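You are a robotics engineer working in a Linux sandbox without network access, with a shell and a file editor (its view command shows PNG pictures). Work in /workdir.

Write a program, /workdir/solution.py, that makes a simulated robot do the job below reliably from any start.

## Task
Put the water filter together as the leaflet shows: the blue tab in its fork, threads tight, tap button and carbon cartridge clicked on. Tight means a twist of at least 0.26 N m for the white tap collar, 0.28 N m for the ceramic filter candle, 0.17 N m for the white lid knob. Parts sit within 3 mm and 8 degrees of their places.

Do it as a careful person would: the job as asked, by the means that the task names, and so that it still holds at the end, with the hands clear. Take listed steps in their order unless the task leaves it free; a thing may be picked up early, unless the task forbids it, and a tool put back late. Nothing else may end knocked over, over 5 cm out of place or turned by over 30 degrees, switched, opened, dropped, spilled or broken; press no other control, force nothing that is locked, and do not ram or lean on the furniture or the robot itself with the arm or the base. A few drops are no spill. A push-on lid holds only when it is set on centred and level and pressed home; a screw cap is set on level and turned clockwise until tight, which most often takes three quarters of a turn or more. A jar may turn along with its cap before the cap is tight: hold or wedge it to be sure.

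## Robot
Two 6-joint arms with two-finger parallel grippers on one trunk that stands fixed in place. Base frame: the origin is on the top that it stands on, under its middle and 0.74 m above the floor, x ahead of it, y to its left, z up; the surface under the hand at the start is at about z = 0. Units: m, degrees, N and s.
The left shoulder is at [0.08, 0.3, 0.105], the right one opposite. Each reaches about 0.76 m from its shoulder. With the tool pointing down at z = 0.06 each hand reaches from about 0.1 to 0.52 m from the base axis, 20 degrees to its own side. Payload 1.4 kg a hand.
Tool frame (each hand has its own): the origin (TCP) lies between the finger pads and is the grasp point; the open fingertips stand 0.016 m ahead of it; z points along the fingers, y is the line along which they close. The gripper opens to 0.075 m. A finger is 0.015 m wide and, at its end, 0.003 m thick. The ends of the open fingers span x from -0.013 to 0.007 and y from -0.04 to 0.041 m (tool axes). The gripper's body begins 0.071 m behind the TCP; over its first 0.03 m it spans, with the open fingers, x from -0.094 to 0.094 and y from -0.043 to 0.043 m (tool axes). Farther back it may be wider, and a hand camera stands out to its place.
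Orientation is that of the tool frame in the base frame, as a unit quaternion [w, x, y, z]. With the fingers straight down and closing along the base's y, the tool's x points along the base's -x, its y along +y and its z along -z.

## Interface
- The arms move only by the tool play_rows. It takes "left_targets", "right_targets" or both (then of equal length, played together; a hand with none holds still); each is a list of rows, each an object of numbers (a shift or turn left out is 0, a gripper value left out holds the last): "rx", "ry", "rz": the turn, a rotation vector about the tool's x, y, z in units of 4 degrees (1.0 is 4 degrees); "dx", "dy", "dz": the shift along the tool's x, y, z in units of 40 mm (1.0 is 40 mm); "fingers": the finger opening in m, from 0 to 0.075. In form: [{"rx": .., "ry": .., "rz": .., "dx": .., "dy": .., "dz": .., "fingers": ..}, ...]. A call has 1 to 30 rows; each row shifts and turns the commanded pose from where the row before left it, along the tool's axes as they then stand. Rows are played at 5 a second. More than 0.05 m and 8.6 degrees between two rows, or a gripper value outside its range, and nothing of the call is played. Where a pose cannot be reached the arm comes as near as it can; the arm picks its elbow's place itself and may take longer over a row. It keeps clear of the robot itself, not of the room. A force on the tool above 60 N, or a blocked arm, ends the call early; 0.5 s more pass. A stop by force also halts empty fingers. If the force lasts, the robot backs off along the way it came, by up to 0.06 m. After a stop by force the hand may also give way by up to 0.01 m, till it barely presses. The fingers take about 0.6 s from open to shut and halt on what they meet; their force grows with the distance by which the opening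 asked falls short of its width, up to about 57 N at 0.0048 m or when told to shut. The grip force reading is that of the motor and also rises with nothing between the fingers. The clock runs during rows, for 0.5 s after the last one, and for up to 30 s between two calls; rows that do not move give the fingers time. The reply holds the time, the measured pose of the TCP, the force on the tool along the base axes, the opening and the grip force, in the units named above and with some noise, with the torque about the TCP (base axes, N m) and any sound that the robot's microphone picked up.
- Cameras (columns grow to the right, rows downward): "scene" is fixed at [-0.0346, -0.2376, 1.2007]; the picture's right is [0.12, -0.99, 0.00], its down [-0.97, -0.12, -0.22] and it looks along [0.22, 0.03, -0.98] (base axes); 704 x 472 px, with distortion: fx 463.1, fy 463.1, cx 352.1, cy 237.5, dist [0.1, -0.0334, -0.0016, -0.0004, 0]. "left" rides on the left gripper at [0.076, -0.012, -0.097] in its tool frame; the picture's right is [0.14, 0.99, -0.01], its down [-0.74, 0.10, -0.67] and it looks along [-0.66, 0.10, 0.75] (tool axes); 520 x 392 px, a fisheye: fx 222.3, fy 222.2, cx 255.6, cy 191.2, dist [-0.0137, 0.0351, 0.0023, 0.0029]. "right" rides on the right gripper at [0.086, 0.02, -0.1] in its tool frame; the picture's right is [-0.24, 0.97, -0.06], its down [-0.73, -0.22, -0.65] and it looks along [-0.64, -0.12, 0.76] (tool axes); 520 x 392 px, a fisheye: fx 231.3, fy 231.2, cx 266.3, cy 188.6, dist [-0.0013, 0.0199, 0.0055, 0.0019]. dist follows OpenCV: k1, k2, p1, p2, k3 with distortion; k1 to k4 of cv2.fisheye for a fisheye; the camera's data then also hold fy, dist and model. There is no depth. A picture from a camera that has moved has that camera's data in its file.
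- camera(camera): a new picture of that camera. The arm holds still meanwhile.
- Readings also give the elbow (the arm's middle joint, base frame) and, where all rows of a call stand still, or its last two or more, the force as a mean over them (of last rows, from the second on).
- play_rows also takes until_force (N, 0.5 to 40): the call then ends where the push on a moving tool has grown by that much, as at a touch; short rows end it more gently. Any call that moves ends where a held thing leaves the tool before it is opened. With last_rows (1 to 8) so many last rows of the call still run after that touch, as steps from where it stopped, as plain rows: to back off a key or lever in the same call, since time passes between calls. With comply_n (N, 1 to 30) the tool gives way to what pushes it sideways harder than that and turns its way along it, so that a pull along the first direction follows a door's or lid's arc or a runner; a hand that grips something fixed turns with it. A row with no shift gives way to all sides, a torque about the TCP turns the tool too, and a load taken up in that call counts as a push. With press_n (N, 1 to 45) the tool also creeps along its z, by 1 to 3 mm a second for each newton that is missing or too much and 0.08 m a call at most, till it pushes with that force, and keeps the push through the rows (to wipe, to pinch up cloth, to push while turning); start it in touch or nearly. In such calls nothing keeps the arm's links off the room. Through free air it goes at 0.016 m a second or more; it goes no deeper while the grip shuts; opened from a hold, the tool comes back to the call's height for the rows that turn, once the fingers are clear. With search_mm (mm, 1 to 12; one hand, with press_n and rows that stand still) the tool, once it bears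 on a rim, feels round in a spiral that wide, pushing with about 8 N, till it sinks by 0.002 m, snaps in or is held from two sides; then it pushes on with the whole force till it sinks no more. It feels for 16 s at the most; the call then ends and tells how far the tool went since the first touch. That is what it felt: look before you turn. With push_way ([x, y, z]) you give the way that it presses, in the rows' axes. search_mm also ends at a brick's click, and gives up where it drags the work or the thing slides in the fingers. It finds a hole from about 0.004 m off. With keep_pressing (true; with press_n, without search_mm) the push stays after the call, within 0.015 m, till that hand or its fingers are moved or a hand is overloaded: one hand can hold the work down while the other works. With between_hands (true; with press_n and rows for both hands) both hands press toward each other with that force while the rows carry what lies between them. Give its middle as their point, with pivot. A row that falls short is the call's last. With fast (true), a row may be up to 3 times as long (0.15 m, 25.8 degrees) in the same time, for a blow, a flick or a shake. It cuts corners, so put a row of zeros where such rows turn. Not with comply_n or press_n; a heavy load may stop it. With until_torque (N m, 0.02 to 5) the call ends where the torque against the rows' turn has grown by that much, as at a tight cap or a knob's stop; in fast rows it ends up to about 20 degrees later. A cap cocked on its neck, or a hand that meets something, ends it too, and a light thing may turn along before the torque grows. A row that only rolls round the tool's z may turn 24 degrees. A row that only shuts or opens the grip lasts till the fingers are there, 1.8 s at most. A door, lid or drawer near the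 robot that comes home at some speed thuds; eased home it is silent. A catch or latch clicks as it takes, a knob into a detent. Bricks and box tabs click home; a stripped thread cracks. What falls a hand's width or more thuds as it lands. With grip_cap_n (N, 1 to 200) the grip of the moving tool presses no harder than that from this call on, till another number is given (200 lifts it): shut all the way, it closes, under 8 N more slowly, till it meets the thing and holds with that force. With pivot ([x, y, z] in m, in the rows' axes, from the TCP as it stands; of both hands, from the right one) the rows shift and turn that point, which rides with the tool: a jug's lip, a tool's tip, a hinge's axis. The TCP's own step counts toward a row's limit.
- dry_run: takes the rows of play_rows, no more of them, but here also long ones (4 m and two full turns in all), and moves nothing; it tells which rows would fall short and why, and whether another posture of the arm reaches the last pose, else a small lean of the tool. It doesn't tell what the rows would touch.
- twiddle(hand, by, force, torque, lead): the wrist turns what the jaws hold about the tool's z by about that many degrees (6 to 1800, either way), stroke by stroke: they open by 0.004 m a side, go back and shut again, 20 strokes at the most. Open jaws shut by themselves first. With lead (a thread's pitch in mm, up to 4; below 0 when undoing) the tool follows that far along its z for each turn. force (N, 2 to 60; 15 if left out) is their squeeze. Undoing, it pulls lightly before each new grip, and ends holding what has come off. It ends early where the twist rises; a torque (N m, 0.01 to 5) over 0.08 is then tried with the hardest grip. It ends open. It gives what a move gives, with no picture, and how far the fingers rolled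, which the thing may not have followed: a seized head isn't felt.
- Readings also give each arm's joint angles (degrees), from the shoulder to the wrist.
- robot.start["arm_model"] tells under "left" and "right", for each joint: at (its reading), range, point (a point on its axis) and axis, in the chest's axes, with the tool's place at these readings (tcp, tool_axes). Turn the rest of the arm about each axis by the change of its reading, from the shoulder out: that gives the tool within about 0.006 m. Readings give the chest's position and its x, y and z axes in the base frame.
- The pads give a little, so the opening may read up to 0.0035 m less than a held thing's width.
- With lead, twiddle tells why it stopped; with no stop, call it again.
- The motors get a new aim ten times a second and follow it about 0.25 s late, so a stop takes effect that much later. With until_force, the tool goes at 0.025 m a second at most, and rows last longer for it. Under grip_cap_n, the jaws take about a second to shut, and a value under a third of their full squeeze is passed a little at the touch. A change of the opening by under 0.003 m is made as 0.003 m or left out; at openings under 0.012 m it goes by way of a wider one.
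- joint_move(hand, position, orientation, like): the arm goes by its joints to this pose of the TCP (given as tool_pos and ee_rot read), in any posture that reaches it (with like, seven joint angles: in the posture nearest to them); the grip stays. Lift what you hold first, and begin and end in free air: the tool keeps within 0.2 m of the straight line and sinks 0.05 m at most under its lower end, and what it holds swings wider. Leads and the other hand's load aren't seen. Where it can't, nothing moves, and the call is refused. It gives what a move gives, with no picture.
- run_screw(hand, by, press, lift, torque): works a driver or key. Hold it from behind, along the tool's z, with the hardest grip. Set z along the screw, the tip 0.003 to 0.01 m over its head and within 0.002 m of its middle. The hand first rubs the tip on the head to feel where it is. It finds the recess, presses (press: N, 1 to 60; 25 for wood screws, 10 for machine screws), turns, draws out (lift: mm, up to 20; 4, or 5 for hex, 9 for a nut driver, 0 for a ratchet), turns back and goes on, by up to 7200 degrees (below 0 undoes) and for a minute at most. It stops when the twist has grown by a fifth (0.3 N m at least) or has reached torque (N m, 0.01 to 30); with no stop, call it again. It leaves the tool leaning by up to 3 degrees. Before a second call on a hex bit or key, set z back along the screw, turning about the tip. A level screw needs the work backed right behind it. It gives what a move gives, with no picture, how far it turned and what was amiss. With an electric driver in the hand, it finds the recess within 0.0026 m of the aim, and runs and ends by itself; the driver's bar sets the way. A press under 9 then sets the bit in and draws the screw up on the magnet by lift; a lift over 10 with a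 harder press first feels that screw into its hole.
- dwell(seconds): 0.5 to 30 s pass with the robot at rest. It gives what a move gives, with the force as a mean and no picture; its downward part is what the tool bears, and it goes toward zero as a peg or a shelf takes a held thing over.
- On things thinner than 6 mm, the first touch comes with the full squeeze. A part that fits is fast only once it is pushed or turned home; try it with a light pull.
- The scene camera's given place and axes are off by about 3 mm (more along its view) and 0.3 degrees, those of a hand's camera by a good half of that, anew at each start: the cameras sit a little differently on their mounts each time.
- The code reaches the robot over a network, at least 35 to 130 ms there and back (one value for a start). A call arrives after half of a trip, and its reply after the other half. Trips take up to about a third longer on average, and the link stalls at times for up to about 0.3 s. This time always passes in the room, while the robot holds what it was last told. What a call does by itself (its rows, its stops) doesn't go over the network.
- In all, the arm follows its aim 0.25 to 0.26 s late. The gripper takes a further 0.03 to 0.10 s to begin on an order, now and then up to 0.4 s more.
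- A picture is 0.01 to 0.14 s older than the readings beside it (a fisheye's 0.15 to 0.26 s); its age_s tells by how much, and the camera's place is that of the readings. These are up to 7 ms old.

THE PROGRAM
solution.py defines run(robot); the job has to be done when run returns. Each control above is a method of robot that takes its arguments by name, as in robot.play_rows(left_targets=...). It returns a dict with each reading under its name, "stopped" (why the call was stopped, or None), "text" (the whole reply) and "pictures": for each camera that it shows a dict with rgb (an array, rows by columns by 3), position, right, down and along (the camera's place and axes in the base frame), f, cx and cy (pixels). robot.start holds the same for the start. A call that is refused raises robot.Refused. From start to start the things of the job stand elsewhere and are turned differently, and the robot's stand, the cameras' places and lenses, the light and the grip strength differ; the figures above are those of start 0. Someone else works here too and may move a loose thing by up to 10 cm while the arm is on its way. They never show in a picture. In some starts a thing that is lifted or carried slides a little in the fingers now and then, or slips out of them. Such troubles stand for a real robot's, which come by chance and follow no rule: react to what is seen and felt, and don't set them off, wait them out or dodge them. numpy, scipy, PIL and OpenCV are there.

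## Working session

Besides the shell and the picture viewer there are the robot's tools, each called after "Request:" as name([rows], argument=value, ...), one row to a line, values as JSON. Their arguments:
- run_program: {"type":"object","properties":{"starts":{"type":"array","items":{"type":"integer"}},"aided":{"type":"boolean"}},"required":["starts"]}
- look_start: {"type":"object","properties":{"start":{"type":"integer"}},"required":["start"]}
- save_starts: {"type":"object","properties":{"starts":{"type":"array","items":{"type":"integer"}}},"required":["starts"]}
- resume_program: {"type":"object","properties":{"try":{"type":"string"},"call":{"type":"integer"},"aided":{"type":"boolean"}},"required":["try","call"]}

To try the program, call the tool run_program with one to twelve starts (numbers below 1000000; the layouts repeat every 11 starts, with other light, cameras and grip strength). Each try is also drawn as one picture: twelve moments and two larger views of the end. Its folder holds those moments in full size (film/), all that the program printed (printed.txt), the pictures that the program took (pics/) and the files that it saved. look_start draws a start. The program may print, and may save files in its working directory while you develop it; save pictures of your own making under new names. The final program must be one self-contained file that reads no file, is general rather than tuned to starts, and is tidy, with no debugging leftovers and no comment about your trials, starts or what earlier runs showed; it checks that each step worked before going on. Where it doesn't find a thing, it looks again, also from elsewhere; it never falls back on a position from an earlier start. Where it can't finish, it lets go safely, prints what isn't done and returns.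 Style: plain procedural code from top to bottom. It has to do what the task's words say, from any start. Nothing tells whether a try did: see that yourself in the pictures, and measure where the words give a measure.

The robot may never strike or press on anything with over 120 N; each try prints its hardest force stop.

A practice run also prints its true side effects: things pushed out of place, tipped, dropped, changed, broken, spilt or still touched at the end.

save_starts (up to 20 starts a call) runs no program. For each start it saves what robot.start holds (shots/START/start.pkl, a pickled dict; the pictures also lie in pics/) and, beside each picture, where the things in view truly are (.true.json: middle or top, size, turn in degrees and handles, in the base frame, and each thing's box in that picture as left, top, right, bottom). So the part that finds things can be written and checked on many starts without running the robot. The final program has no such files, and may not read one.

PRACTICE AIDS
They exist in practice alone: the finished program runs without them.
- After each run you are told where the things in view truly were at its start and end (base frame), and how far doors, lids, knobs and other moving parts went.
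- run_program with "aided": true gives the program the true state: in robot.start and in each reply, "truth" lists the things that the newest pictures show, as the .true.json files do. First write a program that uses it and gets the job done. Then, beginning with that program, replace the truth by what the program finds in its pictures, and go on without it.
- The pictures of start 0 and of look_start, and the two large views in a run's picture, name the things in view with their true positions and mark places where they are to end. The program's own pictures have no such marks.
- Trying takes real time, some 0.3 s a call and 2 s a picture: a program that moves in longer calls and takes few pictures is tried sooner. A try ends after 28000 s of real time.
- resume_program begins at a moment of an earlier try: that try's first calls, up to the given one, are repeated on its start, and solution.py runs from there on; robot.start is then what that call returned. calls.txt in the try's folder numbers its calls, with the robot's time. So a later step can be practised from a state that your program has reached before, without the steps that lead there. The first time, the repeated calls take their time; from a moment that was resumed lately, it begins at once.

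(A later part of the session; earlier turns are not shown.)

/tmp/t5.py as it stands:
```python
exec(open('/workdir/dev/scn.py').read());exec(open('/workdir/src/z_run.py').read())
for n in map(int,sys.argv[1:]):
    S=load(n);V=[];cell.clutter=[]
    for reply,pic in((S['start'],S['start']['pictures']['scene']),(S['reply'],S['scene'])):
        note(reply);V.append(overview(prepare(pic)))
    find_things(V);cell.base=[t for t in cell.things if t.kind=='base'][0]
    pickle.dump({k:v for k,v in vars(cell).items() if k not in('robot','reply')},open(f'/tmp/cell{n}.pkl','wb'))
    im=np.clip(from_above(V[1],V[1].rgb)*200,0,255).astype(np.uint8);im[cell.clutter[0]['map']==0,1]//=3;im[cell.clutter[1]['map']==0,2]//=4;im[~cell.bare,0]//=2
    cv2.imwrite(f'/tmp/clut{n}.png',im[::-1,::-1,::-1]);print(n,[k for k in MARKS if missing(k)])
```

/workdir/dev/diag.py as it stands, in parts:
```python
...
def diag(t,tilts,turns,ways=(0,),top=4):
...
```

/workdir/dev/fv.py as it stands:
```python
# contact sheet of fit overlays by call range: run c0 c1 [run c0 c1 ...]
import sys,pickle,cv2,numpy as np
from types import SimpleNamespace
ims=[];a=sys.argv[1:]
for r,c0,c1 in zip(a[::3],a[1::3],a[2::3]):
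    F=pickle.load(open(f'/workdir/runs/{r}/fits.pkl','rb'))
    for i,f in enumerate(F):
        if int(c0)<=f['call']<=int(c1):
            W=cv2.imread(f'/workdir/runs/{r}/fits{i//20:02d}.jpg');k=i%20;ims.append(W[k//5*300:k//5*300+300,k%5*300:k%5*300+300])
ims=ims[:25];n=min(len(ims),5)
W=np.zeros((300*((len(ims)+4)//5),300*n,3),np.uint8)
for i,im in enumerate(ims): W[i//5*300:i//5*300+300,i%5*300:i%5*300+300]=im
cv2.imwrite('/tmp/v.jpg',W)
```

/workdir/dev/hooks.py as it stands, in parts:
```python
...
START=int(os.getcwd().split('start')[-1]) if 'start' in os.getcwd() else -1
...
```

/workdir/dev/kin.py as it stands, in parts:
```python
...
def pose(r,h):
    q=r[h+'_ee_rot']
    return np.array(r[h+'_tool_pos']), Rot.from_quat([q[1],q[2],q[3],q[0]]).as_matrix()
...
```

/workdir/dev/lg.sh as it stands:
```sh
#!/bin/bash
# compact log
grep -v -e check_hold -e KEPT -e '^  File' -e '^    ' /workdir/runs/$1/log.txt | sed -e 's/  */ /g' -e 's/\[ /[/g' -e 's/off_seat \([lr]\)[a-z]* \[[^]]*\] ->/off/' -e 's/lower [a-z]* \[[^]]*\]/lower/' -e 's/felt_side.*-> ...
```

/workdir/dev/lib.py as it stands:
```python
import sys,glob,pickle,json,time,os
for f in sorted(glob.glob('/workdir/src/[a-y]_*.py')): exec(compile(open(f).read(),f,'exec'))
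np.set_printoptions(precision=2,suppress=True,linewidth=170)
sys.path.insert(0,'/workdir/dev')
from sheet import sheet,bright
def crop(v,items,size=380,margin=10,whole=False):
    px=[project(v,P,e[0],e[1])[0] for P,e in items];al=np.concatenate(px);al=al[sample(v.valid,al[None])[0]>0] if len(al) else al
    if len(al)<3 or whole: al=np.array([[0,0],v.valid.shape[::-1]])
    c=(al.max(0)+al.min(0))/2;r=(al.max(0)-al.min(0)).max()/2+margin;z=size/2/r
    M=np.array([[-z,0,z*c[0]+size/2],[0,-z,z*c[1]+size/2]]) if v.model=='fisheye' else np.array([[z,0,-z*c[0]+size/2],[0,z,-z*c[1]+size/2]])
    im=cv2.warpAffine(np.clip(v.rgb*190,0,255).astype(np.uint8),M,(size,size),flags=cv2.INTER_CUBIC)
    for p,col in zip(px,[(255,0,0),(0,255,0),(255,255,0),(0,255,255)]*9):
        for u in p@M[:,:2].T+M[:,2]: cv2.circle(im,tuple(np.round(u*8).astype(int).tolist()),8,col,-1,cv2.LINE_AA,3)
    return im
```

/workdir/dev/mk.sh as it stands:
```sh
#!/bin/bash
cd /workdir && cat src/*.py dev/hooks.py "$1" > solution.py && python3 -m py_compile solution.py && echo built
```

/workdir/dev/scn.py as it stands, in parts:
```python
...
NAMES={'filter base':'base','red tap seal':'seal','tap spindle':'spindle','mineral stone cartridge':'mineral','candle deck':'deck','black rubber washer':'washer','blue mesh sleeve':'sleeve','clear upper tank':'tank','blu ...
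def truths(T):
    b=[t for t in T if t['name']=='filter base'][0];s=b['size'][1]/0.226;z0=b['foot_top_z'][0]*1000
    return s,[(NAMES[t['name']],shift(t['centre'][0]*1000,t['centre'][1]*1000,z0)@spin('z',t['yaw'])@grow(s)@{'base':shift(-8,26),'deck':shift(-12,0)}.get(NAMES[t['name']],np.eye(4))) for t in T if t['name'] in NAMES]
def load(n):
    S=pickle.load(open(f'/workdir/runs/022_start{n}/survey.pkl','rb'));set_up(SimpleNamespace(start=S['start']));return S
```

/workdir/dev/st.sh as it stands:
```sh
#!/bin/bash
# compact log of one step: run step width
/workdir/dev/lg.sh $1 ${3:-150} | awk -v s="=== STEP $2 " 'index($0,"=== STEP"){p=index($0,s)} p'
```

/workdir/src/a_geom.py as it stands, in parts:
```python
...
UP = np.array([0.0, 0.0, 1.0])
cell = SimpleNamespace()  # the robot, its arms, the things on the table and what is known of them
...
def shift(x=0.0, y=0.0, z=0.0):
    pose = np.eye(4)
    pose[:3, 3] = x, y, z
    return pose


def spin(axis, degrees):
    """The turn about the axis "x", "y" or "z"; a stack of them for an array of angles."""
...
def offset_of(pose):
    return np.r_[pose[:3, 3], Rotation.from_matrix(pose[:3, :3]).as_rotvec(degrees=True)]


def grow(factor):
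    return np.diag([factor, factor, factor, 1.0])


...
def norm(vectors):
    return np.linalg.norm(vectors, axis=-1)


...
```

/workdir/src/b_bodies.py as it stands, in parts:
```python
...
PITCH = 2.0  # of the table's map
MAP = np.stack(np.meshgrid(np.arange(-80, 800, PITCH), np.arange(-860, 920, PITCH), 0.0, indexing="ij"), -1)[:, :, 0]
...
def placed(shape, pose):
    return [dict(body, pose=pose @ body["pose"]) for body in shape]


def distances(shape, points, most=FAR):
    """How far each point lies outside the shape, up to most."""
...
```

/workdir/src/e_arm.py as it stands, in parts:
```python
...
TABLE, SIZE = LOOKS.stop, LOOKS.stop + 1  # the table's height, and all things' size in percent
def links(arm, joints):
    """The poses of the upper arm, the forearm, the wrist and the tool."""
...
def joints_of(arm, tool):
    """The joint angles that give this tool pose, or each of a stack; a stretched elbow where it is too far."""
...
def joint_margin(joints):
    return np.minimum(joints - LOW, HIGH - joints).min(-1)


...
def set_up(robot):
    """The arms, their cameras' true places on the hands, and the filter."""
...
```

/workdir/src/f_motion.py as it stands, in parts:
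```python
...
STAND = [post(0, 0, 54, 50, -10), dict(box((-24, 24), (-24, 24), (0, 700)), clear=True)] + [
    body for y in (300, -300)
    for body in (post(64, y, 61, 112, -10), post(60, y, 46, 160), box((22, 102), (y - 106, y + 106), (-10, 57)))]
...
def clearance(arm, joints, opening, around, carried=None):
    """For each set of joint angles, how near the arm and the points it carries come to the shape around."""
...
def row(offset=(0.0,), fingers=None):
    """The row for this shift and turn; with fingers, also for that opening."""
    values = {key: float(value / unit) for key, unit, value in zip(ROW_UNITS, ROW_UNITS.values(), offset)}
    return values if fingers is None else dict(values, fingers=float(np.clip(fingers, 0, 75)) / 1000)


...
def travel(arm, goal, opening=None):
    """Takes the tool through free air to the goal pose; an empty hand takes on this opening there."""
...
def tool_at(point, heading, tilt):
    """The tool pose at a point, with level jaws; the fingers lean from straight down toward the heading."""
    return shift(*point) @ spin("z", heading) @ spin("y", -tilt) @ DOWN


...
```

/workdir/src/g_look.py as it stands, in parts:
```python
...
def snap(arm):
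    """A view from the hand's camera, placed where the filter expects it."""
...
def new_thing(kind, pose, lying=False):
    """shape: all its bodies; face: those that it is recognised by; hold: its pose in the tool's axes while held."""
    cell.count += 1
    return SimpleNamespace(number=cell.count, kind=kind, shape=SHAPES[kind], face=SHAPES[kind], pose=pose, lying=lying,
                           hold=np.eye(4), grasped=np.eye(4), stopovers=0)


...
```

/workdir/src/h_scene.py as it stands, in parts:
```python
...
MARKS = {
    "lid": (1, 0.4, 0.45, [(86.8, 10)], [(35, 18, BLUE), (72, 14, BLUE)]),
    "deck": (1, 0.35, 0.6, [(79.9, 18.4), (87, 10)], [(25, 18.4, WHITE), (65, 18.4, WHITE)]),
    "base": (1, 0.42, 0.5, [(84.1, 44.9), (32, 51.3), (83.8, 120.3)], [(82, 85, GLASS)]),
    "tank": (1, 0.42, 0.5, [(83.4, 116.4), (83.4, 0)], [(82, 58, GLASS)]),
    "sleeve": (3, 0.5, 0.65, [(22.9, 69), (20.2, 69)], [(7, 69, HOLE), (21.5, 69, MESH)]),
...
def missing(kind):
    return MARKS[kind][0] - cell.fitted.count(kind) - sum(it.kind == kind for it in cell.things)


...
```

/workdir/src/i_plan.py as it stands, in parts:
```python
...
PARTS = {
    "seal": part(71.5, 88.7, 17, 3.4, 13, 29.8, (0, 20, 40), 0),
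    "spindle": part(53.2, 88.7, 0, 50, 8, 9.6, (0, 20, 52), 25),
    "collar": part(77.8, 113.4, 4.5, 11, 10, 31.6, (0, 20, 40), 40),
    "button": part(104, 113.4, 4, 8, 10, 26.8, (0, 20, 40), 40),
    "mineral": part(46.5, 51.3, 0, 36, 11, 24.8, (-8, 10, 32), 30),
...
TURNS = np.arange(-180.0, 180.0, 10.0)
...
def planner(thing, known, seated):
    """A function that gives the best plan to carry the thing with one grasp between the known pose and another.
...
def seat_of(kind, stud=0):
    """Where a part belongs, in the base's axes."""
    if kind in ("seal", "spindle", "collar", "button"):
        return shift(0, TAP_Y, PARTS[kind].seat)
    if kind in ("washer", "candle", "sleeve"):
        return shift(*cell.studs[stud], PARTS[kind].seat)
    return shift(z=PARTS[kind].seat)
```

```bash
cd /workdir && dev/st.sh 042_start5 9 170 | head -40; dev/st.sh 042_start5 10 170 | head -20; dev/st.sh 042_start6 0 170 | head -40
```

```text
[647|1360] === STEP 9 ('washer', 2)
[647|1360] next_carry washer [317.1 235.8 110.4] -> (washer[254. -426. -7.] plan(right w0 t24 -90>60 sFalse m21) [220. 40. -6.6])
[654|1378] go_above washer[250. -425. -7.] plan(right w0 t24 -90>60 sFalse m21) -> True
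[656|1383] lower 3 -> 17.1 F[1.1 6.1 6.1] T[-0.17, 0.14, -0.1] o45.7 z21.0
washer: the fingers missed the washer
[665|1400] survey (washer) -> None missing []
[665|1400] next_carry washer [317.1 235.8 110.2] -> (washer[254. -426. -7.] plan(right w0 t16 -100>60 sFalse m21) [220. 40. -6.8])
[668|1420] go_above washer[242. -411. -7.] plan(right w0 t16 -100>60 sFalse m21) -> False
[668|1420] next_carry washer [317.1 235.8 110.2] -> (washer[242. -411. -7.] plan(right w0 t4 -110>70 sFalse m27) [140. -60. -6.8])
[672|1432] go_above washer[244. -407. -7.] plan(right w0 t4 -110>70 sFalse m27) -> True
[674|1436] lower 3 -> 13.4 F[-1.7 0.6 5. ] T[-0.19, -0.09, -0.03] o46.0 z16.7
washer: the fingers missed the washer
[683|1453] survey (washer) -> None missing []
[683|1453] next_carry washer [317.1 235.8 110.2] -> (washer[254. -426. -7.] plan(right w0 t0 -140>70 sFalse m26) [140. -60. -6.8])
[686|1473] go_above washer[252. -381. -7.] plan(right w0 t0 -140>70 sFalse m26) -> False
washer: no hand can bring the washer to its place
[686|1473] FAILED washer Trouble('the washer could not be fitted')
[690|1480] === STEP 10 ('candle', 0)
[690|1480] next_carry candle [362.9 287.6 115.4] -> (candle[219. -105. 10.] plan(left w180 t64 0>0 sFalse m31) [252.5 -27.5 9.8])
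[695|1493] go_above candle[214. -105. 10.] plan(left w180 t64 0>0 sFalse m31) -> True
[698|1498] grip left candle 40 0 -> None F[0.3 -0.2 1. ] T[0.03, -0.06, 0.0] o32.5 z11.7
[703|1512] lower -> 2.8 F[-0.3 -0.7 4.2] T[-0.03, 0.1, 0.01] o32.5 z11.0
[707|1516] set_down left [252.5 -27.5 9.8] 0.0 -> None
[707|1516] next_carry candle [362.9 287.6 115.4] -> (candle[252. -24. 10.] plan(left w0 t62 0>160 s120.0 m32) None)
[710|1526] go_above candle[250. -23. 10.] plan(left w0 t62 0>160 s120.0 m32) -> True
[713|1531] grip left candle 40 0 -> None F[-0.2 0.2 0.2] T[-0.02, -0.05, 0.01] o32.5 z11.8
[716|1538] off [-1.5 -2.1 31.5 -0.6 1.9 -0.6]
[718|1540] off [0.9 2.2 17. 0.4 -0.3 -0.1]
[720|1543] off [-1.6 0.1 18.2 -0.2 0. 0.1]
[722|1545] off [-1.7 -0.8 17.4 0. 0.5 0. ]
[725|1552] lower -> 7.3 F[-1.3 -2.2 4.4] T[-0.12, 0.07, -0.02] o32.5 z175.1
[725|1552] IN by readings [2.4 0.4 8.3 -0.2 -0.7 -0.4]
[726|1553] bear 7 0 moved [-0.5 -0.5 -1.5] [-0.2 0.5 0.2] F[-3.2 -0.2 8.1] T[-0.15, -0.08, -0.07] o32.5 z173.6 
[727|1558] bear 7 -120.0 moved [0.1 1.1 -0.6] [-0.1 0.9 -119.7] F[-1.5 -2.8 3.2] T[0.0, -0.06, 0.03] o32.5 z173.1 
[729|1561] best_hand fn [20. 24. 28. 32. 36. 40. 44. 48. 52. 56. 60. 64. 68.] (0 20) 39.1 True -> (left 44.0 150.0 100.0)
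[731|1567] part 0.72 [0.2 -0. 7.1 0.1 0.3] base [354.9 248.6 -6.6] -101.0 [([350.0, 238.0, 112.0], -101.0), ([360.0, 287.0, 162.0], 112.0)]
[733|1571] bear 7 0 moved [-0.6 -0.1 -1.3] [-0.2 0.3 -0.5] F[0. -2.1 15.4] T[-0.12, 0.42, 0.04] o24.0 z205.9 
[10|38] === STEP 0 ('seal', 0)
[10|38] next_carry seal [248.5 -19.7 69.4] -> (seal[173. 5. 0.] plan(right w0 t20 70>100 sFalse m28) None)
[22|62] calibrate right -> None base est [366. -0.4 -0.5] -78.2 size 0.968 true [341. -16. 61.] tilt 0 yaw -78.0 [-0.001, 0.124]
[26|67] go_above seal[172. 2. -0.] plan(right w0 t20 70>100 sFalse m28) -> True
[29|73] lower 3 -> 5.6 F[0.2 -0.1 4.5] T[-0.02, 0.04, -0.03] o45.0 z16.3
[30|79] grip right seal 0 0 -> None F[0.1 0.2 1.4] T[-0.03, 0.01, 0.04] o25.1 z16.2
[33|84] off [-1.2 1.6 31.5 -0.1 0.1 -0.1]
[35|86] off [6.7 -0.5 10.6 0.3 -6.7 -0.2]
[37|88] off [-1. 2.2 18.5 1.8 -0. -0. ]
[39|91] off [-2.1 2. 21.1 0.3 3.8 0.1]
[43|96] best_hand fn (8 14 20 28 36 44) (0 35) 27.2 False -> (right 20 130.0 0.0)
[57|119] lower 6 -> 5.0 F[-0.3 -0.4 7. ] T[0.03, 0.05, 0.03] o22.9 z95.3
[58|121] bear 12 0 moved [0.6 -1.2 -0.6] [-0.3 -0.2 0.1] F[-0.8 -1.2 11.7] T[0.05, 0.17, 0.0] o22.9 z94.7 [-0. 1. 0. 1. 1. -0.]
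[59|123] bear 20 0 moved [0.7 -1.1 -0.9] [-0.2 -0.2 -0. ] F[-1.6 -1.6 18.7] T[0.06, 0.18, 0.03] o22.9 z93.8 [-0. 1. 1. 1. 2. -1.]
[62|125] seat_check right seal [0. -124.1 71.5] -> [-0. 0.3 -0.6 -1.8 -1.9 -0. ]
[62|125] base est [365.5 0.8 -0.3] -78.2 size 0.969 true [341. -16. 61.] tilt 0 yaw -78.0 [-0.001, 0.124] [(([246., -26., 84.]), 41, -115.0, [0.069, 0.099])]
```

```bash
cd /workdir && python3 dev/fv.py 042_start6 33 62 042_start5 654 686 && grep -i -n 'seal' runs/042_start6/printed.txt | head
```

```text
(no output)
```

View /tmp/v.jpg

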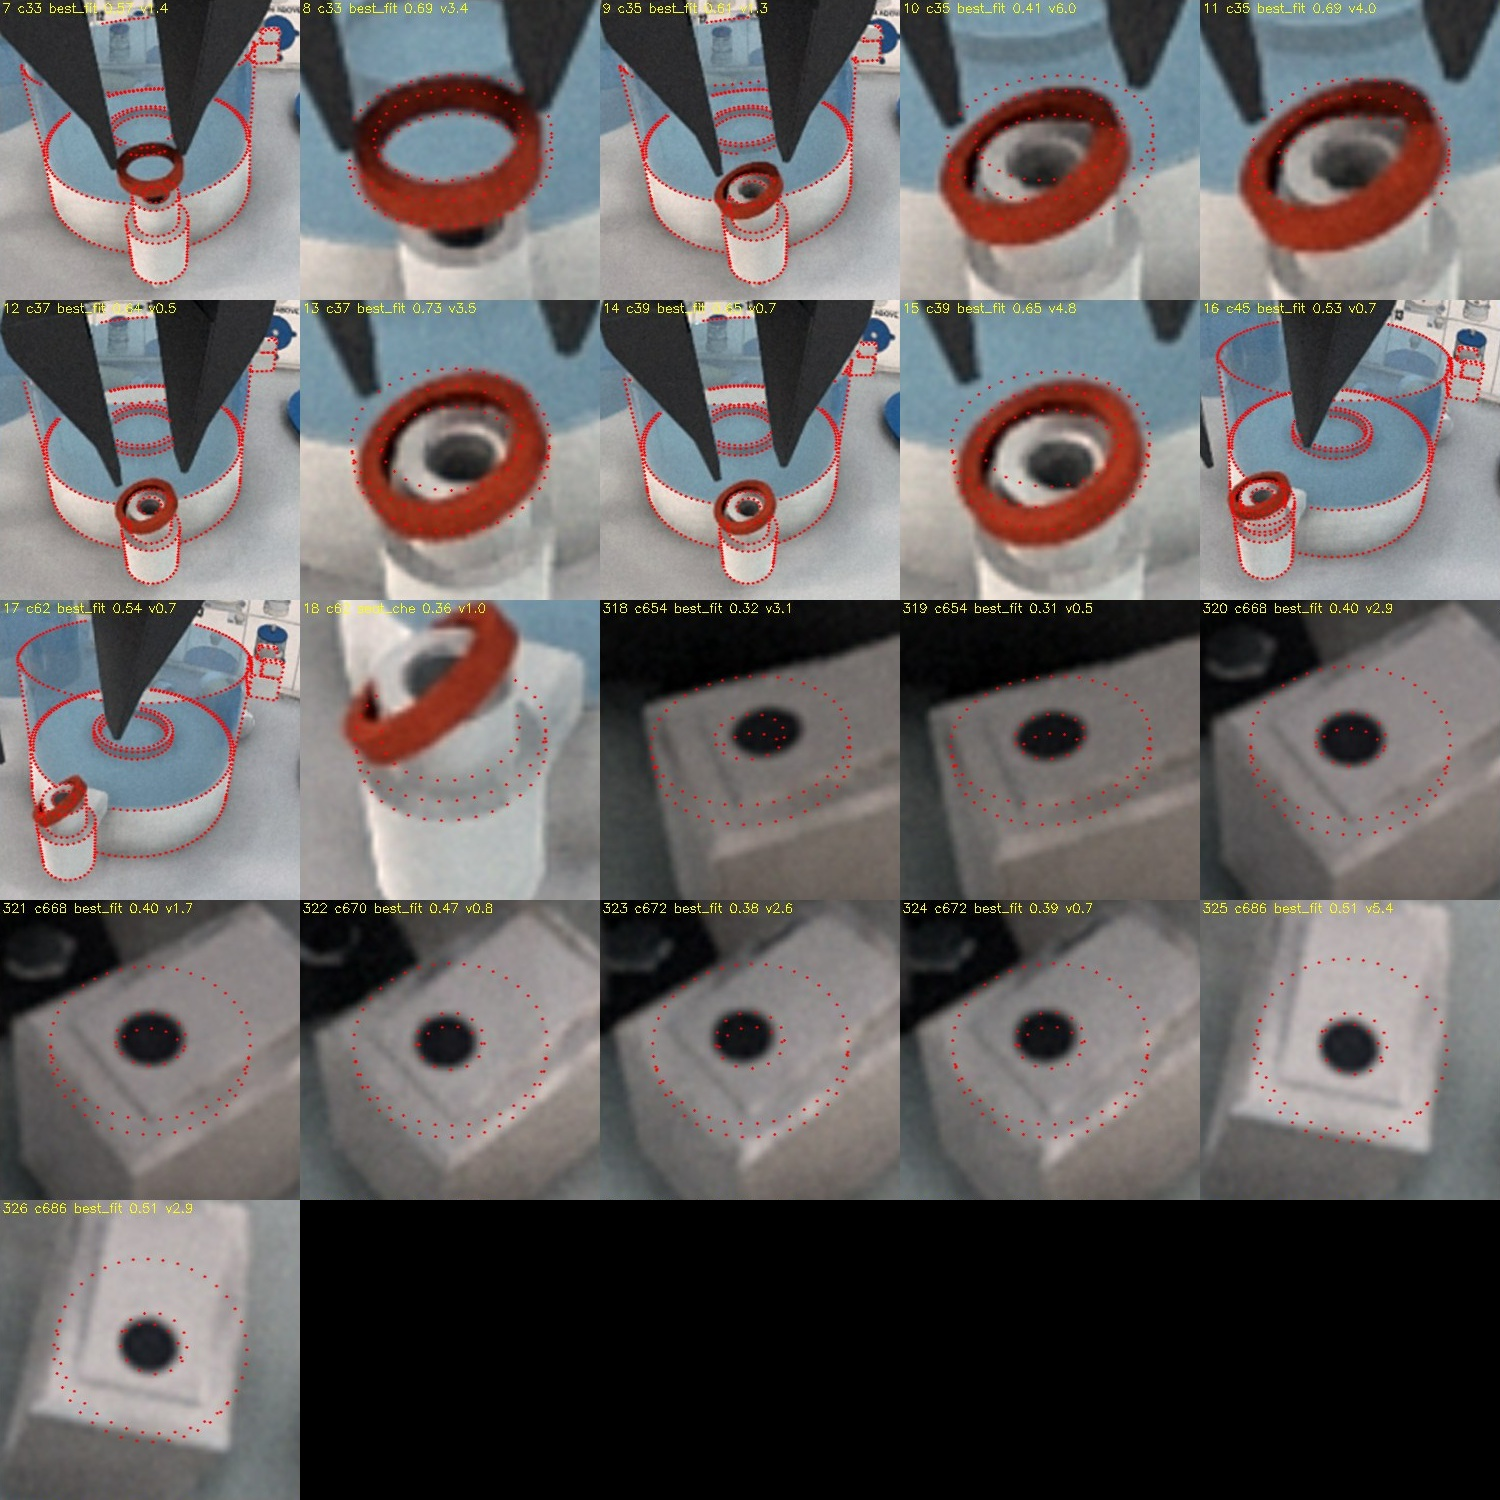

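```bash
cd /workdir && cat dev/diag.py dev/plan.py; dev/st.sh 042_start3 0 260 | head -12; dev/st.sh 042_start3 5 200 | head; dev/st.sh 042_start6 18 200 | head; ls runs/042_start3/*.pkl | tr '\n' ' '; ls /tmp/cell*.pkl /tmp/t5.py
```

```text
exec(open('/workdir/dev/plan.py').read().split("if __name__")[0])
def at(n,kind):
    setup(n)
    for k,stud in STEPS:
        if k==kind: break
        loose=[t for t in cell.things if t.kind==k]
        if loose: cell.things.remove(loose[0])
        add_to_filter(k,seat_of(k,stud),np.zeros(6))
def diag(t,tilts,turns,ways=(0,),top=4):
    o=[];pose=t.pose
    groups={'clut0':cell.clutter[:1],'clut1':cell.clutter[1:],'stand':STAND,'table':[],**{x.kind+str(x.number):placed(x.shape,x.pose) for x in cell.things if x is not t}}
    for arm in cell.arms:
      for way in ways:
        for tilt in tilts:
            tools=grasp_of(t.kind,pose,turns,tilt,way);J=np.array([joints_for(arm,shift(z=l)@tools) for l in (0,HOVER)]);m=joint_margin(J).min(0)
            ok=m>-8
            if not ok.any(): continue
            g=np.full(len(m),-99.);g[ok]=clearance(arm,J[:,ok].reshape(-1,6),open_width(t.kind),obstacles(t)).reshape(2,-1).min(0)
            i=np.minimum(m,g).argmax();o.append((min(m[i],g[i]),arm,way,tilt,turns[i],m[i],g[i],J[:,i]))
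    for _,arm,way,tilt,turn,m,g,J in sorted(o,key=lambda x:-x[0])[:top]:
        c={k:round(clearance(arm,J,open_width(t.kind),v).min(),1) for k,v in groups.items()}
        print('  ',arm.name,way,tilt,turn,f'm{m:.0f} g{g:.1f}',J[0].round(),{k:float(v) for k,v in c.items() if v<c['table'] or k=='table'})
if __name__=='__main__':
  for n,kind,xy in((7,'lid',(685,566)),(3,'seal',(135,-320)),(6,'candle',(520,106)),(2,'candle',(596,-17))):
    at(n,kind);t=min([t for t in cell.things if t.kind==kind],key=lambda t:norm(t.pose[:2,3]-xy));print(n,kind,t.pose[:2,3],bearing(t.pose[:3,2]))
    if t.lying: diag(t,np.arange(38,143,4),np.arange(-24,25,6.),(0,180,24,-24,156,204))
    else: diag(t,np.arange(-48,69,4),TURNS)
exec(open('/workdir/dev/scn.py').read());exec(open('/workdir/src/z_run.py').read())
def setup(n):
    S=load(n);vars(cell).update(pickle.load(open(f'/tmp/cell{n}.pkl','rb')));s,T=truths(S['truth'])
    for k,q in T:
        if missing(k) and k!='candle' and all(norm(q[:2,3]-t.pose[:2,3])>25 for t in cell.things): cell.things.append(new_thing(k,shift(z=-q[2,3])@q@grow(cell.size/s)))
    cell.studs = sorted(STUDS, key=lambda stud: -sum(norm(apply(cell.base.pose, (*stud, 0)) - arm.foot[:3, 3]) for arm in cell.arms))
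def tag(p): return f'{p.arm.name[0]}{p.merit:.0f}t{p.tilt:.0f}'+(f'/{p.stroke:.0f}' if p.stroke else '')
if __name__=='__main__':
  for n in map(int,sys.argv[1:]):
    setup(n);out=[];t0=time.time()
    for kind,stud in STEPS:
        seat=seat_of(kind,stud);loose=[t for t in cell.things if t.kind==kind];o='none'
        if loose:
            o=''
            try:
                while True:
                    t,p,stop=next_carry(kind,cell.base.pose@seat);o+=tag(p)
                    if stop is None: break
                    o+=f'({t.pose[0,3]:.0f},{t.pose[1,3]:.0f})>';t.pose=stop;t.stopovers+=1
            except Trouble: t=loose[0];o+='FAIL'+str([t.pose[:2,3].round().tolist() for t in loose])
            cell.things.remove(t)
        if kind in TWISTS:
            name = "candle's top" if kind == "candle" else kind
            try:
                a,tilt,turn,stroke=best_hand(lambda turn,tilt:grasp_of(name,cell.base.pose@seat@shift(z=3),turn,tilt),PARTS[name].tilts,(0,20),PARTS[name].width*cell.size+14,True);o+=f'+{a.name[0]}t{tilt:.0f}/{stroke:.0f}'
            except Trouble: o+='+FAIL'
        add_to_filter(kind,seat,np.zeros(6));out.append(kind[:3]+':'+o)
    print(n,cell.base.pose[:2,3].round(),f'{time.time()-t0:.0f}s',' '.join(out),flush=True)
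[10|37] === STEP 0 ('seal', 0)
[10|37] next_carry seal [325.3 -62.7 67.5] -> (seal[142. -316. 0.] plan(right w0 t-36 -20>-80 sFalse m20) [240. -320. 0.])
[14|50] >> right hand out of reach, approached as far as the arm can: row 1 (row 1: the arm would meet the robot's body; short by 0.005 m and 1.0 degrees)
[16|50] >> right hand out of reach, approached as far as the arm can: row 1 (row 1: the arm would meet the robot's body; short by 0.006 m and 1.0 degrees)
[18|51] >> right hand out of reach, approached as far as the arm can: row 1 (row 1: the arm would meet the robot's body; short by 0.006 m and 1.0 degrees)
[20|52] >> right hand out of reach, approached as far as the arm can: row 1 (row 1: the arm would meet the robot's body; short by 0.006 m and 1.0 degrees)
[20|53] go_above seal[134. -318. -0.] plan(right w0 t-36 -20>-80 sFalse m20) -> True
[21|53] >> right hand out of reach, approached as far as the arm can: row 1 (row 1: the arm would meet the robot's body; short by 0.006 m and 0.0 degrees)
[22|54] >> right hand out of reach, approached as far as the arm can: row 2 (row 2: the arm would meet the robot's body; short by 0.0 m and 0.0 degrees)
[22|55] lower 3 -> 35.5 F[0.2 -0.1 0.3] T[-0.03, 0.0, 0.0] o44.1 z45.8
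[23|55] >> right hand out of reach, approached as far as the arm can: row 2 (row 2: the arm would meet the robot's body; short by 0.004 m and 2.0 degrees)
[24|57] grip right seal 0 0 -> None F[1.1 0.2 0. ] T[0.03, -0.01, -0.01] o24.1 z53.4
[304|545] === STEP 5 ('carbon', 0)
carbon: no hand can bring the carbon to its place
[311|561] survey (carbon) -> None missing ['washer']
carbon: no hand can bring the carbon to its place
[318|577] survey (carbon) -> None missing ['washer']
carbon: no hand can bring the carbon to its place
[318|577] FAILED carbon Trouble('the carbon could not be fitted')
[934|1780] === STEP 18 ('knob', 0)
knob: no knob is to be seen
[946|1805] survey (knob) -> None missing []
knob: no hand can bring the knob to its place
[958|1825] survey (knob) -> None missing []
knob: no hand can bring the knob to its place
[958|1825] FAILED knob Trouble('the knob could not be fitted')
[962|1833] END failed ['knob']
real 3551 cpu 228 {'play_rows': [341, 839, 879], 'camera': [228, 201, 0], 'play_rows+press': [113, 1050, 244], 'play_rows+load': [172, 549, 429], 'play_rows+press+load': [110, 658, 288]}
runs/042_start3/fits.pkl runs/042_start3/p1.pkl runs/042_start3/p2.pkl runs/042_start3/p7.pkl runs/042_start3/s11.pkl runs/042_start3/s2.pkl runs/042_start3/s3.pkl runs/042_start3/s4.pkl runs/042_start3/s5.pkl runs/042_start3/s7.pkl runs/042_start3/s8.pkl runs/042_start3/s9.pkl /tmp/cell0.pkl
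/tmp/cell1.pkl
/tmp/cell10.pkl
/tmp/cell2.pkl
/tmp/cell3.pkl
/tmp/cell4.pkl
/tmp/cell5.pkl
/tmp/cell6.pkl
/tmp/cell7.pkl
/tmp/cell8.pkl
/tmp/cell9.pkl
/tmp/t5.py
```

```bash
cd /workdir && cp /tmp/t5.py dev/t5.py; cat dev/scn.py dev/t5.py; cat > dev/map.py <<'E'
exec(open('/workdir/dev/diag.py').read().split("\nif __name__")[0])
def state(p): load(0);vars(cell).update(pickle.load(open('/workdir/runs/'+p,'rb')))
def draw():
    im=np.full(MAP.shape[:2]+(3,),255,np.uint8);im[~cell.bare]=(220,220,220)
    im[cell.clutter[0]['map']==0]=(0,160,255);im[cell.clutter[1]['map']==0]=(0,0,200)
    im[distances(STAND,MAP+10*UP)<=0]=(90,90,90)
    for t in cell.things: im[np.min([distances(placed(t.shape,t.pose),MAP+(cell.errors[TABLE]+z)*UP) for z in(3,10,50)],0)<=1]=(255,120,0)
    im=np.ascontiguousarray(im[::-1,::-1])
    for t in cell.things:
        u=(t.pose[:2,3]-MAP[0,0,:2])/PITCH;cv2.putText(im,t.kind[:4],(im.shape[1]-int(u[1])-12,im.shape[0]-int(u[0])),0,0.4,(0,0,0),1)
    return im
E
cat > /tmp/d1.py <<'E'
exec(open('/workdir/dev/map.py').read())
ims=[]
for p,kind in(('042_start3/s5.pkl','carbon'),('042_start6/s18.pkl','knob')):
    state(p)
    if kind=='knob': cell.things.append(new_thing('knob',shift(142,293,cell.errors[TABLE])@grow(cell.size)))
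    ims.append(draw());t=[t for t in cell.things if t.kind==kind][0];print(p,t.pose[:3,3],cell.base.pose[:3,3],cell.errors[TABLE])
    diag(t,np.arange(-48,69,4),TURNS)
    goal=cell.base.pose@seat_of(kind);f=planner(t,goal,True);print(f.__name__)
    old=t.pose;t.pose=shift(z=3)@goal;diag(t,PARTS[kind].tilts,TURNS)
cv2.imwrite('/tmp/v.jpg',np.vstack(ims))
E
python3 /tmp/d1.py
```

```text
exec(open('/workdir/dev/lib.py').read())
NAMES={'filter base':'base','red tap seal':'seal','tap spindle':'spindle','mineral stone cartridge':'mineral','candle deck':'deck','black rubber washer':'washer','blue mesh sleeve':'sleeve','clear upper tank':'tank','blue filter lid':'lid','white tap collar':'collar','blue tap button':'button','black carbon cartridge':'carbon','ceramic filter candle':'candle','white lid knob':'knob'}
def truths(T):
    b=[t for t in T if t['name']=='filter base'][0];s=b['size'][1]/0.226;z0=b['foot_top_z'][0]*1000
    return s,[(NAMES[t['name']],shift(t['centre'][0]*1000,t['centre'][1]*1000,z0)@spin('z',t['yaw'])@grow(s)@{'base':shift(-8,26),'deck':shift(-12,0)}.get(NAMES[t['name']],np.eye(4))) for t in T if t['name'] in NAMES]
def load(n):
    S=pickle.load(open(f'/workdir/runs/022_start{n}/survey.pkl','rb'));set_up(SimpleNamespace(start=S['start']));return S
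exec(open('/workdir/dev/scn.py').read());exec(open('/workdir/src/z_run.py').read())
for n in map(int,sys.argv[1:]):
    S=load(n);V=[];cell.clutter=[]
    for reply,pic in((S['start'],S['start']['pictures']['scene']),(S['reply'],S['scene'])):
        note(reply);V.append(overview(prepare(pic)))
    find_things(V);cell.base=[t for t in cell.things if t.kind=='base'][0]
    pickle.dump({k:v for k,v in vars(cell).items() if k not in('robot','reply')},open(f'/tmp/cell{n}.pkl','wb'))
    im=np.clip(from_above(V[1],V[1].rgb)*200,0,255).astype(np.uint8);im[cell.clutter[0]['map']==0,1]//=3;im[cell.clutter[1]['map']==0,2]//=4;im[~cell.bare,0]//=2
    cv2.imwrite(f'/tmp/clut{n}.png',im[::-1,::-1,::-1]);print(n,[k for k in MARKS if missing(k)])
042_start3/s5.pkl [321.5 -32.5   0.8] [436.15 -38.34   0.8 ] 0.8040323625312507
   right 0 -8 130.0 m21 g0.9 [ 55.  28.  93.  60.  97. -74.] {'table': 18.6, 'base38': 0.9}
   right 0 -12 130.0 m20 g0.0 [ 57.  30.  92.  61. 100. -72.] {'table': 18.6, 'base38': 0.0, 'candle78': 18.2}
   right 0 -16 130.0 m19 g-0.6 [ 58.  31.  91.  62. 104. -70.] {'table': 18.7, 'base38': -0.6, 'candle78': 11.2}
   right 0 -4 130.0 m22 g-0.6 [ 54.  27.  94.  59.  93. -76.] {'table': 18.8, 'base38': -0.6}
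plan
   left 0 28.0 10.0 m14 g12.9 [ 39.  41.  55.  60.  75. -30.] {'table': 22.0, 'base38': 12.9}
   left 0 32.0 0.0 m19 g12.9 [ 37.  39.  59.  58.  68. -40.] {'table': 22.0, 'base38': 12.9}
   right 0 20.0 80.0 m13 g12.9 [ 36.  35.  63.  65. 101.  33.] {'table': 22.0, 'base38': 12.9}
   right 0 24.0 70.0 m16 g12.9 [ 37.  33.  67.  63. 106.  44.] {'table': 22.0, 'base38': 12.9}
042_start6/s18.pkl [142.   293.    -0.55] [362.73   4.8   -0.55] -0.5537250987314566
   left 0 -28 20.0 m10 g-2.3 [ -6.   1. 139.  68.  85.   9.] {'clut0': -2.3, 'stand': -2.1, 'table': 22.0}
   right 0 52 140.0 m-2 g-4.4 [ 72.  62.  39.  49.  41. -55.] {'stand': -4.4, 'table': 2.2}
   left 0 -20 30.0 m12 g-6.0 [-10. -10. 143.  66.  85.  15.] {'clut0': 2.4, 'stand': -6.0, 'table': 22.0}
   left 0 -48 30.0 m5 g-6.0 [-15.  22. 132.  74.  80.   7.] {'clut0': -2.2, 'stand': -6.0, 'table': 1.4}
plan
   left 0 60.0 0.0 m30 g21.2 [ 33.   5.  77.  48.  51. -31.] {'table': 22.0, 'base3': 21.2}
   right 0 60.0 90.0 m31 g21.2 [ 56.   3.  78.  47. 128.  29.] {'table': 22.0, 'base3': 21.2}
   left 0 56.0 0.0 m22 g21.1 [ 34.   9.  70.  55.  54. -33.] {'table': 22.0, 'base3': 21.1}
   right 0 56.0 90.0 m23 g21.1 [ 55.   6.  72.  54. 125.  31.] {'table': 22.0, 'base3': 21.1}
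```

View /tmp/v.jpg

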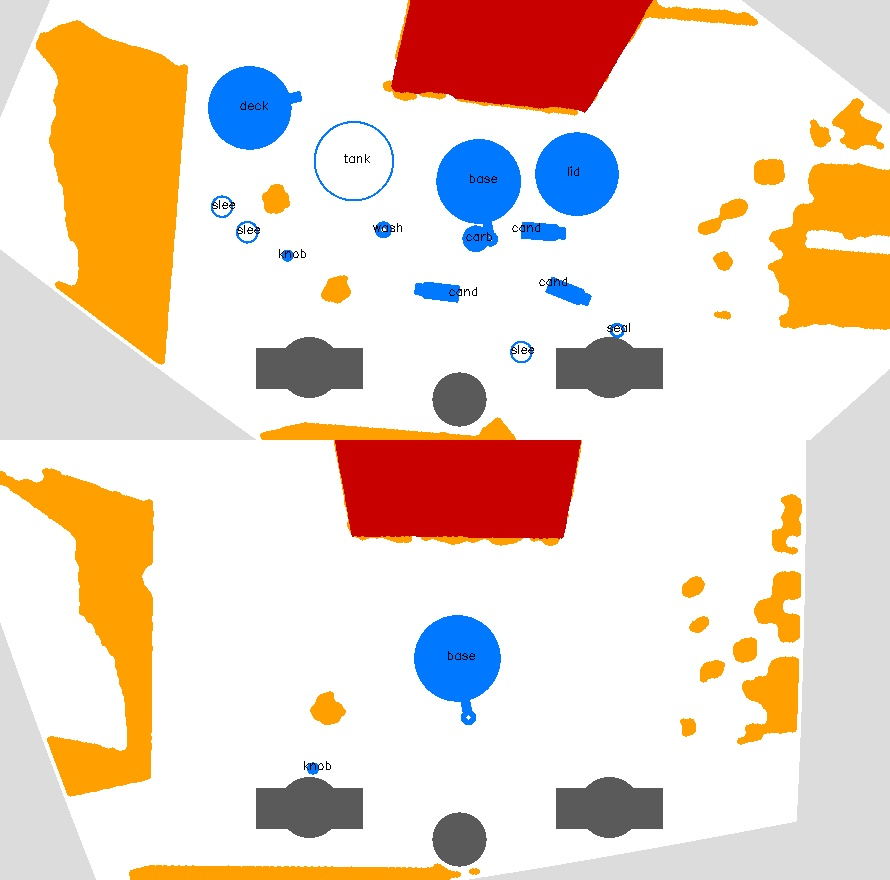

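```bash
cd /workdir && ls runs/042_start6/pics/*scene.png runs/042_start3/pics/*scene.png | tr '\n' ' ' | sed 's/runs\/042_start//g;s/\/pics\//:/g;s/_scene.png//g'; python3 - <<'E'
import cv2,glob,numpy as np
o=[]
for n in(3,6):
    f=sorted(glob.glob(f'/workdir/runs/042_start{n}/pics/*scene.png'),key=lambda s:int(s.split('/')[-1].split('_')[0]))
    o.append(np.hstack([cv2.imread(f[1 if '000' in f[0] else 0]),cv2.imread(f[-1] if n==6 else f[6])]))
cv2.imwrite('/tmp/v.jpg',np.vstack(o))
E
```

```text
3:000 3:006 3:012 3:075 3:320 3:350 3:357 3:413 3:418 3:421 3:469 3:474 3:477 3:484 3:489 3:492 3:640 3:725 6:000 6:006 6:013 6:1001 6:1006 6:1013 6:1018 6:191 6:424 6:454 6:459 6:604 6:643 
```

View /tmp/v.jpg

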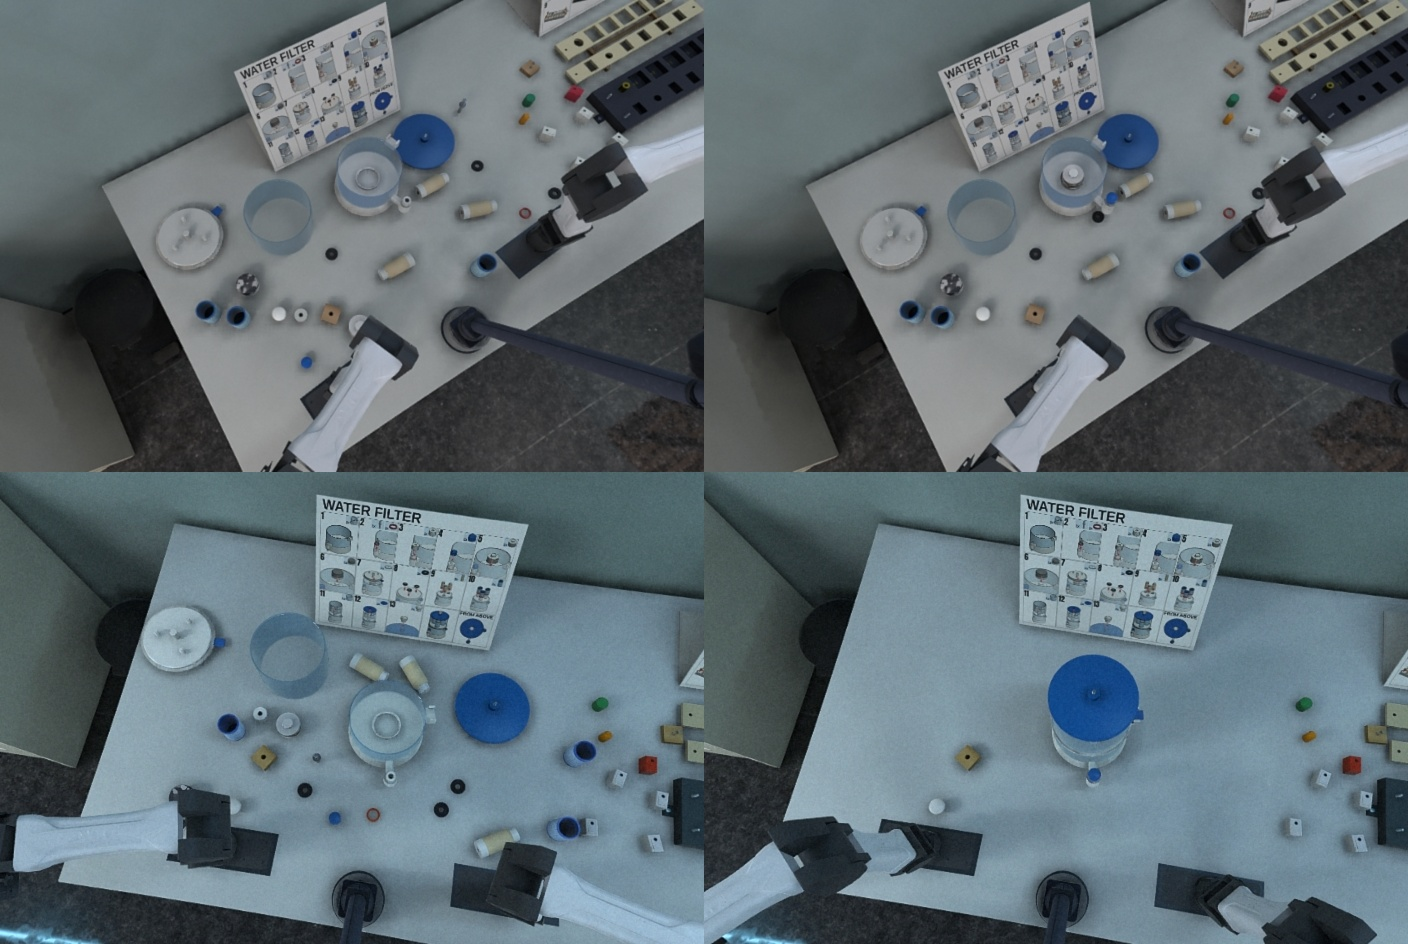

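```bash
cd /workdir && grep -l dry_run exp/*.py dev/*.py; cat $(grep -l dry_run exp/*.py | tail -1); python3 - <<'E'
exec(open('/workdir/dev/scn.py').read())
for n in range(11):
    vars(cell).update(pickle.load(open(f'/tmp/cell{n}.pkl','rb')));S=load(n);vars(cell).update(pickle.load(open(f'/tmp/cell{n}.pkl','rb')));s,T=truths(S['truth'])
    L=[(t.kind,t.pose) for t in cell.things]+[(k,q) for k,q in T if missing(k)]
    print(n,round(s,2),[(k,q[:2,3].round().tolist()) for k,q in L if min(norm(q[:2,3]-(60,y)) for y in(300,-300))<135],[k for k in MARKS if missing(k)],[(t['name'],t['size']) for t in S['truth'] if t['name'] not in NAMES][:2])
E
```

```text
exp/e11.py
def experiment(robot):
    set_up(robot.r);cell.clutter=[];rng=np.random.default_rng(0);out=[]
    R=robot.r
    for it in range(900):
        arm=cell.arms[it%2]
        while True:
            if it%4<2:
                b=rng.uniform(-120,140)*arm.side;r=rng.uniform(70,200);p=arm.foot[:3,3]+r*np.array([np.cos(np.radians(b)),np.sin(np.radians(b)),0])
            else: p=np.array([rng.uniform(-20,200),rng.uniform(-60,220)*arm.side,0])
            p[2]=rng.uniform(10,90);b=bearing(p-arm.foot[:3,3])
            T=tool_at(p,b+rng.uniform(-110,110),rng.choice([0,10,20,30,40,50,60]));q=joints_of(arm,T)
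            if joint_margin(q)<3: continue
            c=clearance(arm,q[None],45,STAND)[0]
            if -8<c: break
        up=q.copy();up[1]-=0
        mid=joints_of(arm,shift(*(arm.foot[:3,3]+(p-arm.foot[:3,3])*[1,1,0]/norm((p-arm.foot[:3,3])[:2])*0))@spin('z',b if it%4<2 else b+25*arm.side)@tool_at((300,0,130),0,20))
        qs=np.r_[np.linspace(arm.joints,mid,6)[1:],np.linspace(mid,q,9)[1:]]
        poses=links(arm,qs)[3];here=arm.read;rows=[]
        for Q in poses:
            rows.append(dict(zip(("dx","dy","dz","rx","ry","rz"),(offset_of(inv(here)@Q)/(40,40,40,4,4,4)).tolist())));here=Q
        try: d=R.dry_run(**{arm.name+'_targets':rows})
        except R.Refused as e: print('refused',e);continue
        out.append((arm.name,qs,c,d['text']))
        if it<4: print(d.keys(),round(c),d['text'][:600])
    pickle.dump(out,open('dry.pkl','wb'))
0 1.0 [] ['candle'] []
1 1.0 [('candle', [143.0, -360.0]), ('collar', [120.0, 214.0])] [] []
2 0.9 [('sleeve', [111.0, 186.0]), ('collar', [96.0, 417.0]), ('knob', [163.0, 377.0])] [] []
3 0.96 [('seal', [142.0, -316.0]), ('button', [159.0, 354.0]), ('mineral', [152.0, 205.0])] ['washer'] []
4 0.96 [] [] []
5 0.88 [('sleeve', [180.0, 336.0]), ('mineral', [155.0, 233.0])] [] []
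6 0.97 [('candle', [134.0, -224.0]), ('carbon', [146.0, 404.0])] ['knob', 'carbon'] []
7 0.98 [('button', [166.0, 333.0])] [] []
8 0.89 [] [] []
9 0.97 [] [] []
10 0.95 [('knob', [75.0, 434.0]), ('sleeve', [146.0, 378.0])] ['sleeve'] []
```

```bash
cd /workdir && cat > exp/e31.py <<'E'
def experiment(robot):
    set_up(robot.r);cell.clutter=[];rng=np.random.default_rng(START);out=[]
    R=robot.r
    for it in range(500):
        arm=cell.arms[it%2]
        while True:
            b=rng.uniform(-100,120)*arm.side;z=rng.uniform(10,70);tilt=rng.uniform(-65,55);h=rng.uniform(-150,150) if it%4<2 else rng.uniform(-40,40)
            rs=np.r_[280,230,np.arange(190,45,-6.)]
            T=np.array([arm.foot@spin('z',b)@tool_at((r,0,z),h,tilt) for r in rs]);q=joints_of(arm,T)
            ok=np.cumprod(joint_margin(q)>1)>0
            if ok.sum()<8: continue
            c=clearance(arm,q[ok],45,STAND)
            if c[0]>0 and c[-1]<-6: break
        qs=np.r_[np.linspace(arm.joints,q[0],4)[1:-1],q[ok]]
        poses=links(arm,qs)[3];here=arm.read;rows=[];o=rng.choice([20,45,70])
        for Q in poses:
            rows.append(row(offset_of(inv(here)@Q),o));here=Q
        try: d=R.dry_run(**{arm.name+'_targets':rows})
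        except R.Refused as e: print('refused',e);continue
        out.append((arm.name,qs,(b,z,tilt,h,o),d['text']))
        if it<3: print(d.keys(),d['text'][:700])
    pickle.dump(out,open('dry.pkl','wb'))
    for arm in cell.arms:
        travel(arm,arm.foot@tool_at((170,0,120),0,-25)) 
    travel(cell.arms[0],tool_at((230,-160,120),-120,50));snap(cell.arms[0])
E
dev/mk.sh exp/e31.py
```

```text
built
```

Request:
run_program(starts=[8], aided=true)

```text
start 8: the program ran to its end; ended at 32 s after 500 calls; force stops 0; side effects: none; picture: runs/044_start8/film.png
truly, at the start (base frame, m): filter base middle [0.359, 0.028, 0.05], turned -103.0 degrees; red tap seal middle [0.234, -0.375, -0.005], turned -130.0 degrees; tap spindle middle [0.309, 0.198, 0.02], turned 177.0 degrees; mineral stone cartridge middle [0.34, 0.265, 0.01], turned 116.0 degrees; candle deck middle [0.466, -0.165, 0.013], turned -107.0 degrees; black rubber washer middle [0.154, -0.212, -0.005], turned -33.0 degrees; blue mesh sleeve middle [0.273, 0.532, 0.023], turned 3.0 degrees; black rubber washer middle [0.537, -0.065, -0.005], turned 138.0 degrees; blue mesh sleeve middle [0.32, -0.383, 0.023], turned -86.0 degrees; black rubber washer middle [0.567, 0.041, -0.005], turned 94.0 degrees; blue mesh sleeve middle [0.311, -0.281, 0.023], turned -15.0 degrees; clear upper tank middle [0.496, 0.247, 0.044], turned -92.0 degrees; blue filter lid middle [0.569, 0.486, 0.013], turned 12.0 degrees; white tap collar middle [0.166, 0.088, 0.002], turned 109.0 degrees; blue tap button middle [0.329, 0.318, 0.0], turned 132.0 degrees; black carbon cartridge middle [0.329, 0.395, 0.006], turned 162.0 degrees
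truly, at the end (base frame, m): filter base middle [0.359, 0.028, 0.05], turned -103.0 degrees; red tap seal middle [0.234, -0.375, -0.005], turned -130.0 degrees; tap spindle middle [0.309, 0.198, 0.02], turned 177.0 degrees; mineral stone cartridge middle [0.34, 0.265, 0.01], turned 116.0 degrees; candle deck middle [0.466, -0.165, 0.013], turned -107.0 degrees; black rubber washer middle [0.154, -0.212, -0.005], turned -33.0 degrees; blue mesh sleeve middle [0.273, 0.532, 0.023], turned 3.0 degrees; black rubber washer middle [0.537, -0.065, -0.005], turned 138.0 degrees; blue mesh sleeve middle [0.32, -0.383, 0.023], turned -86.0 degrees; black rubber washer middle [0.567, 0.041, -0.005], turned 94.0 degrees; blue mesh sleeve middle [0.311, -0.281, 0.023], turned -15.0 degrees; clear upper tank middle [0.496, 0.247, 0.044], turned -92.0 degrees; blue filter lid middle [0.569, 0.486, 0.013], turned 12.0 degrees; white tap collar middle [0.166, 0.088, 0.002], turned 109.0 degrees; blue tap button middle [0.329, 0.318, 0.0], turned 132.0 degrees; black carbon cartridge middle [0.329, 0.395, 0.006], turned 162.0 degrees
Trouble('the left arm does not reach there')
```

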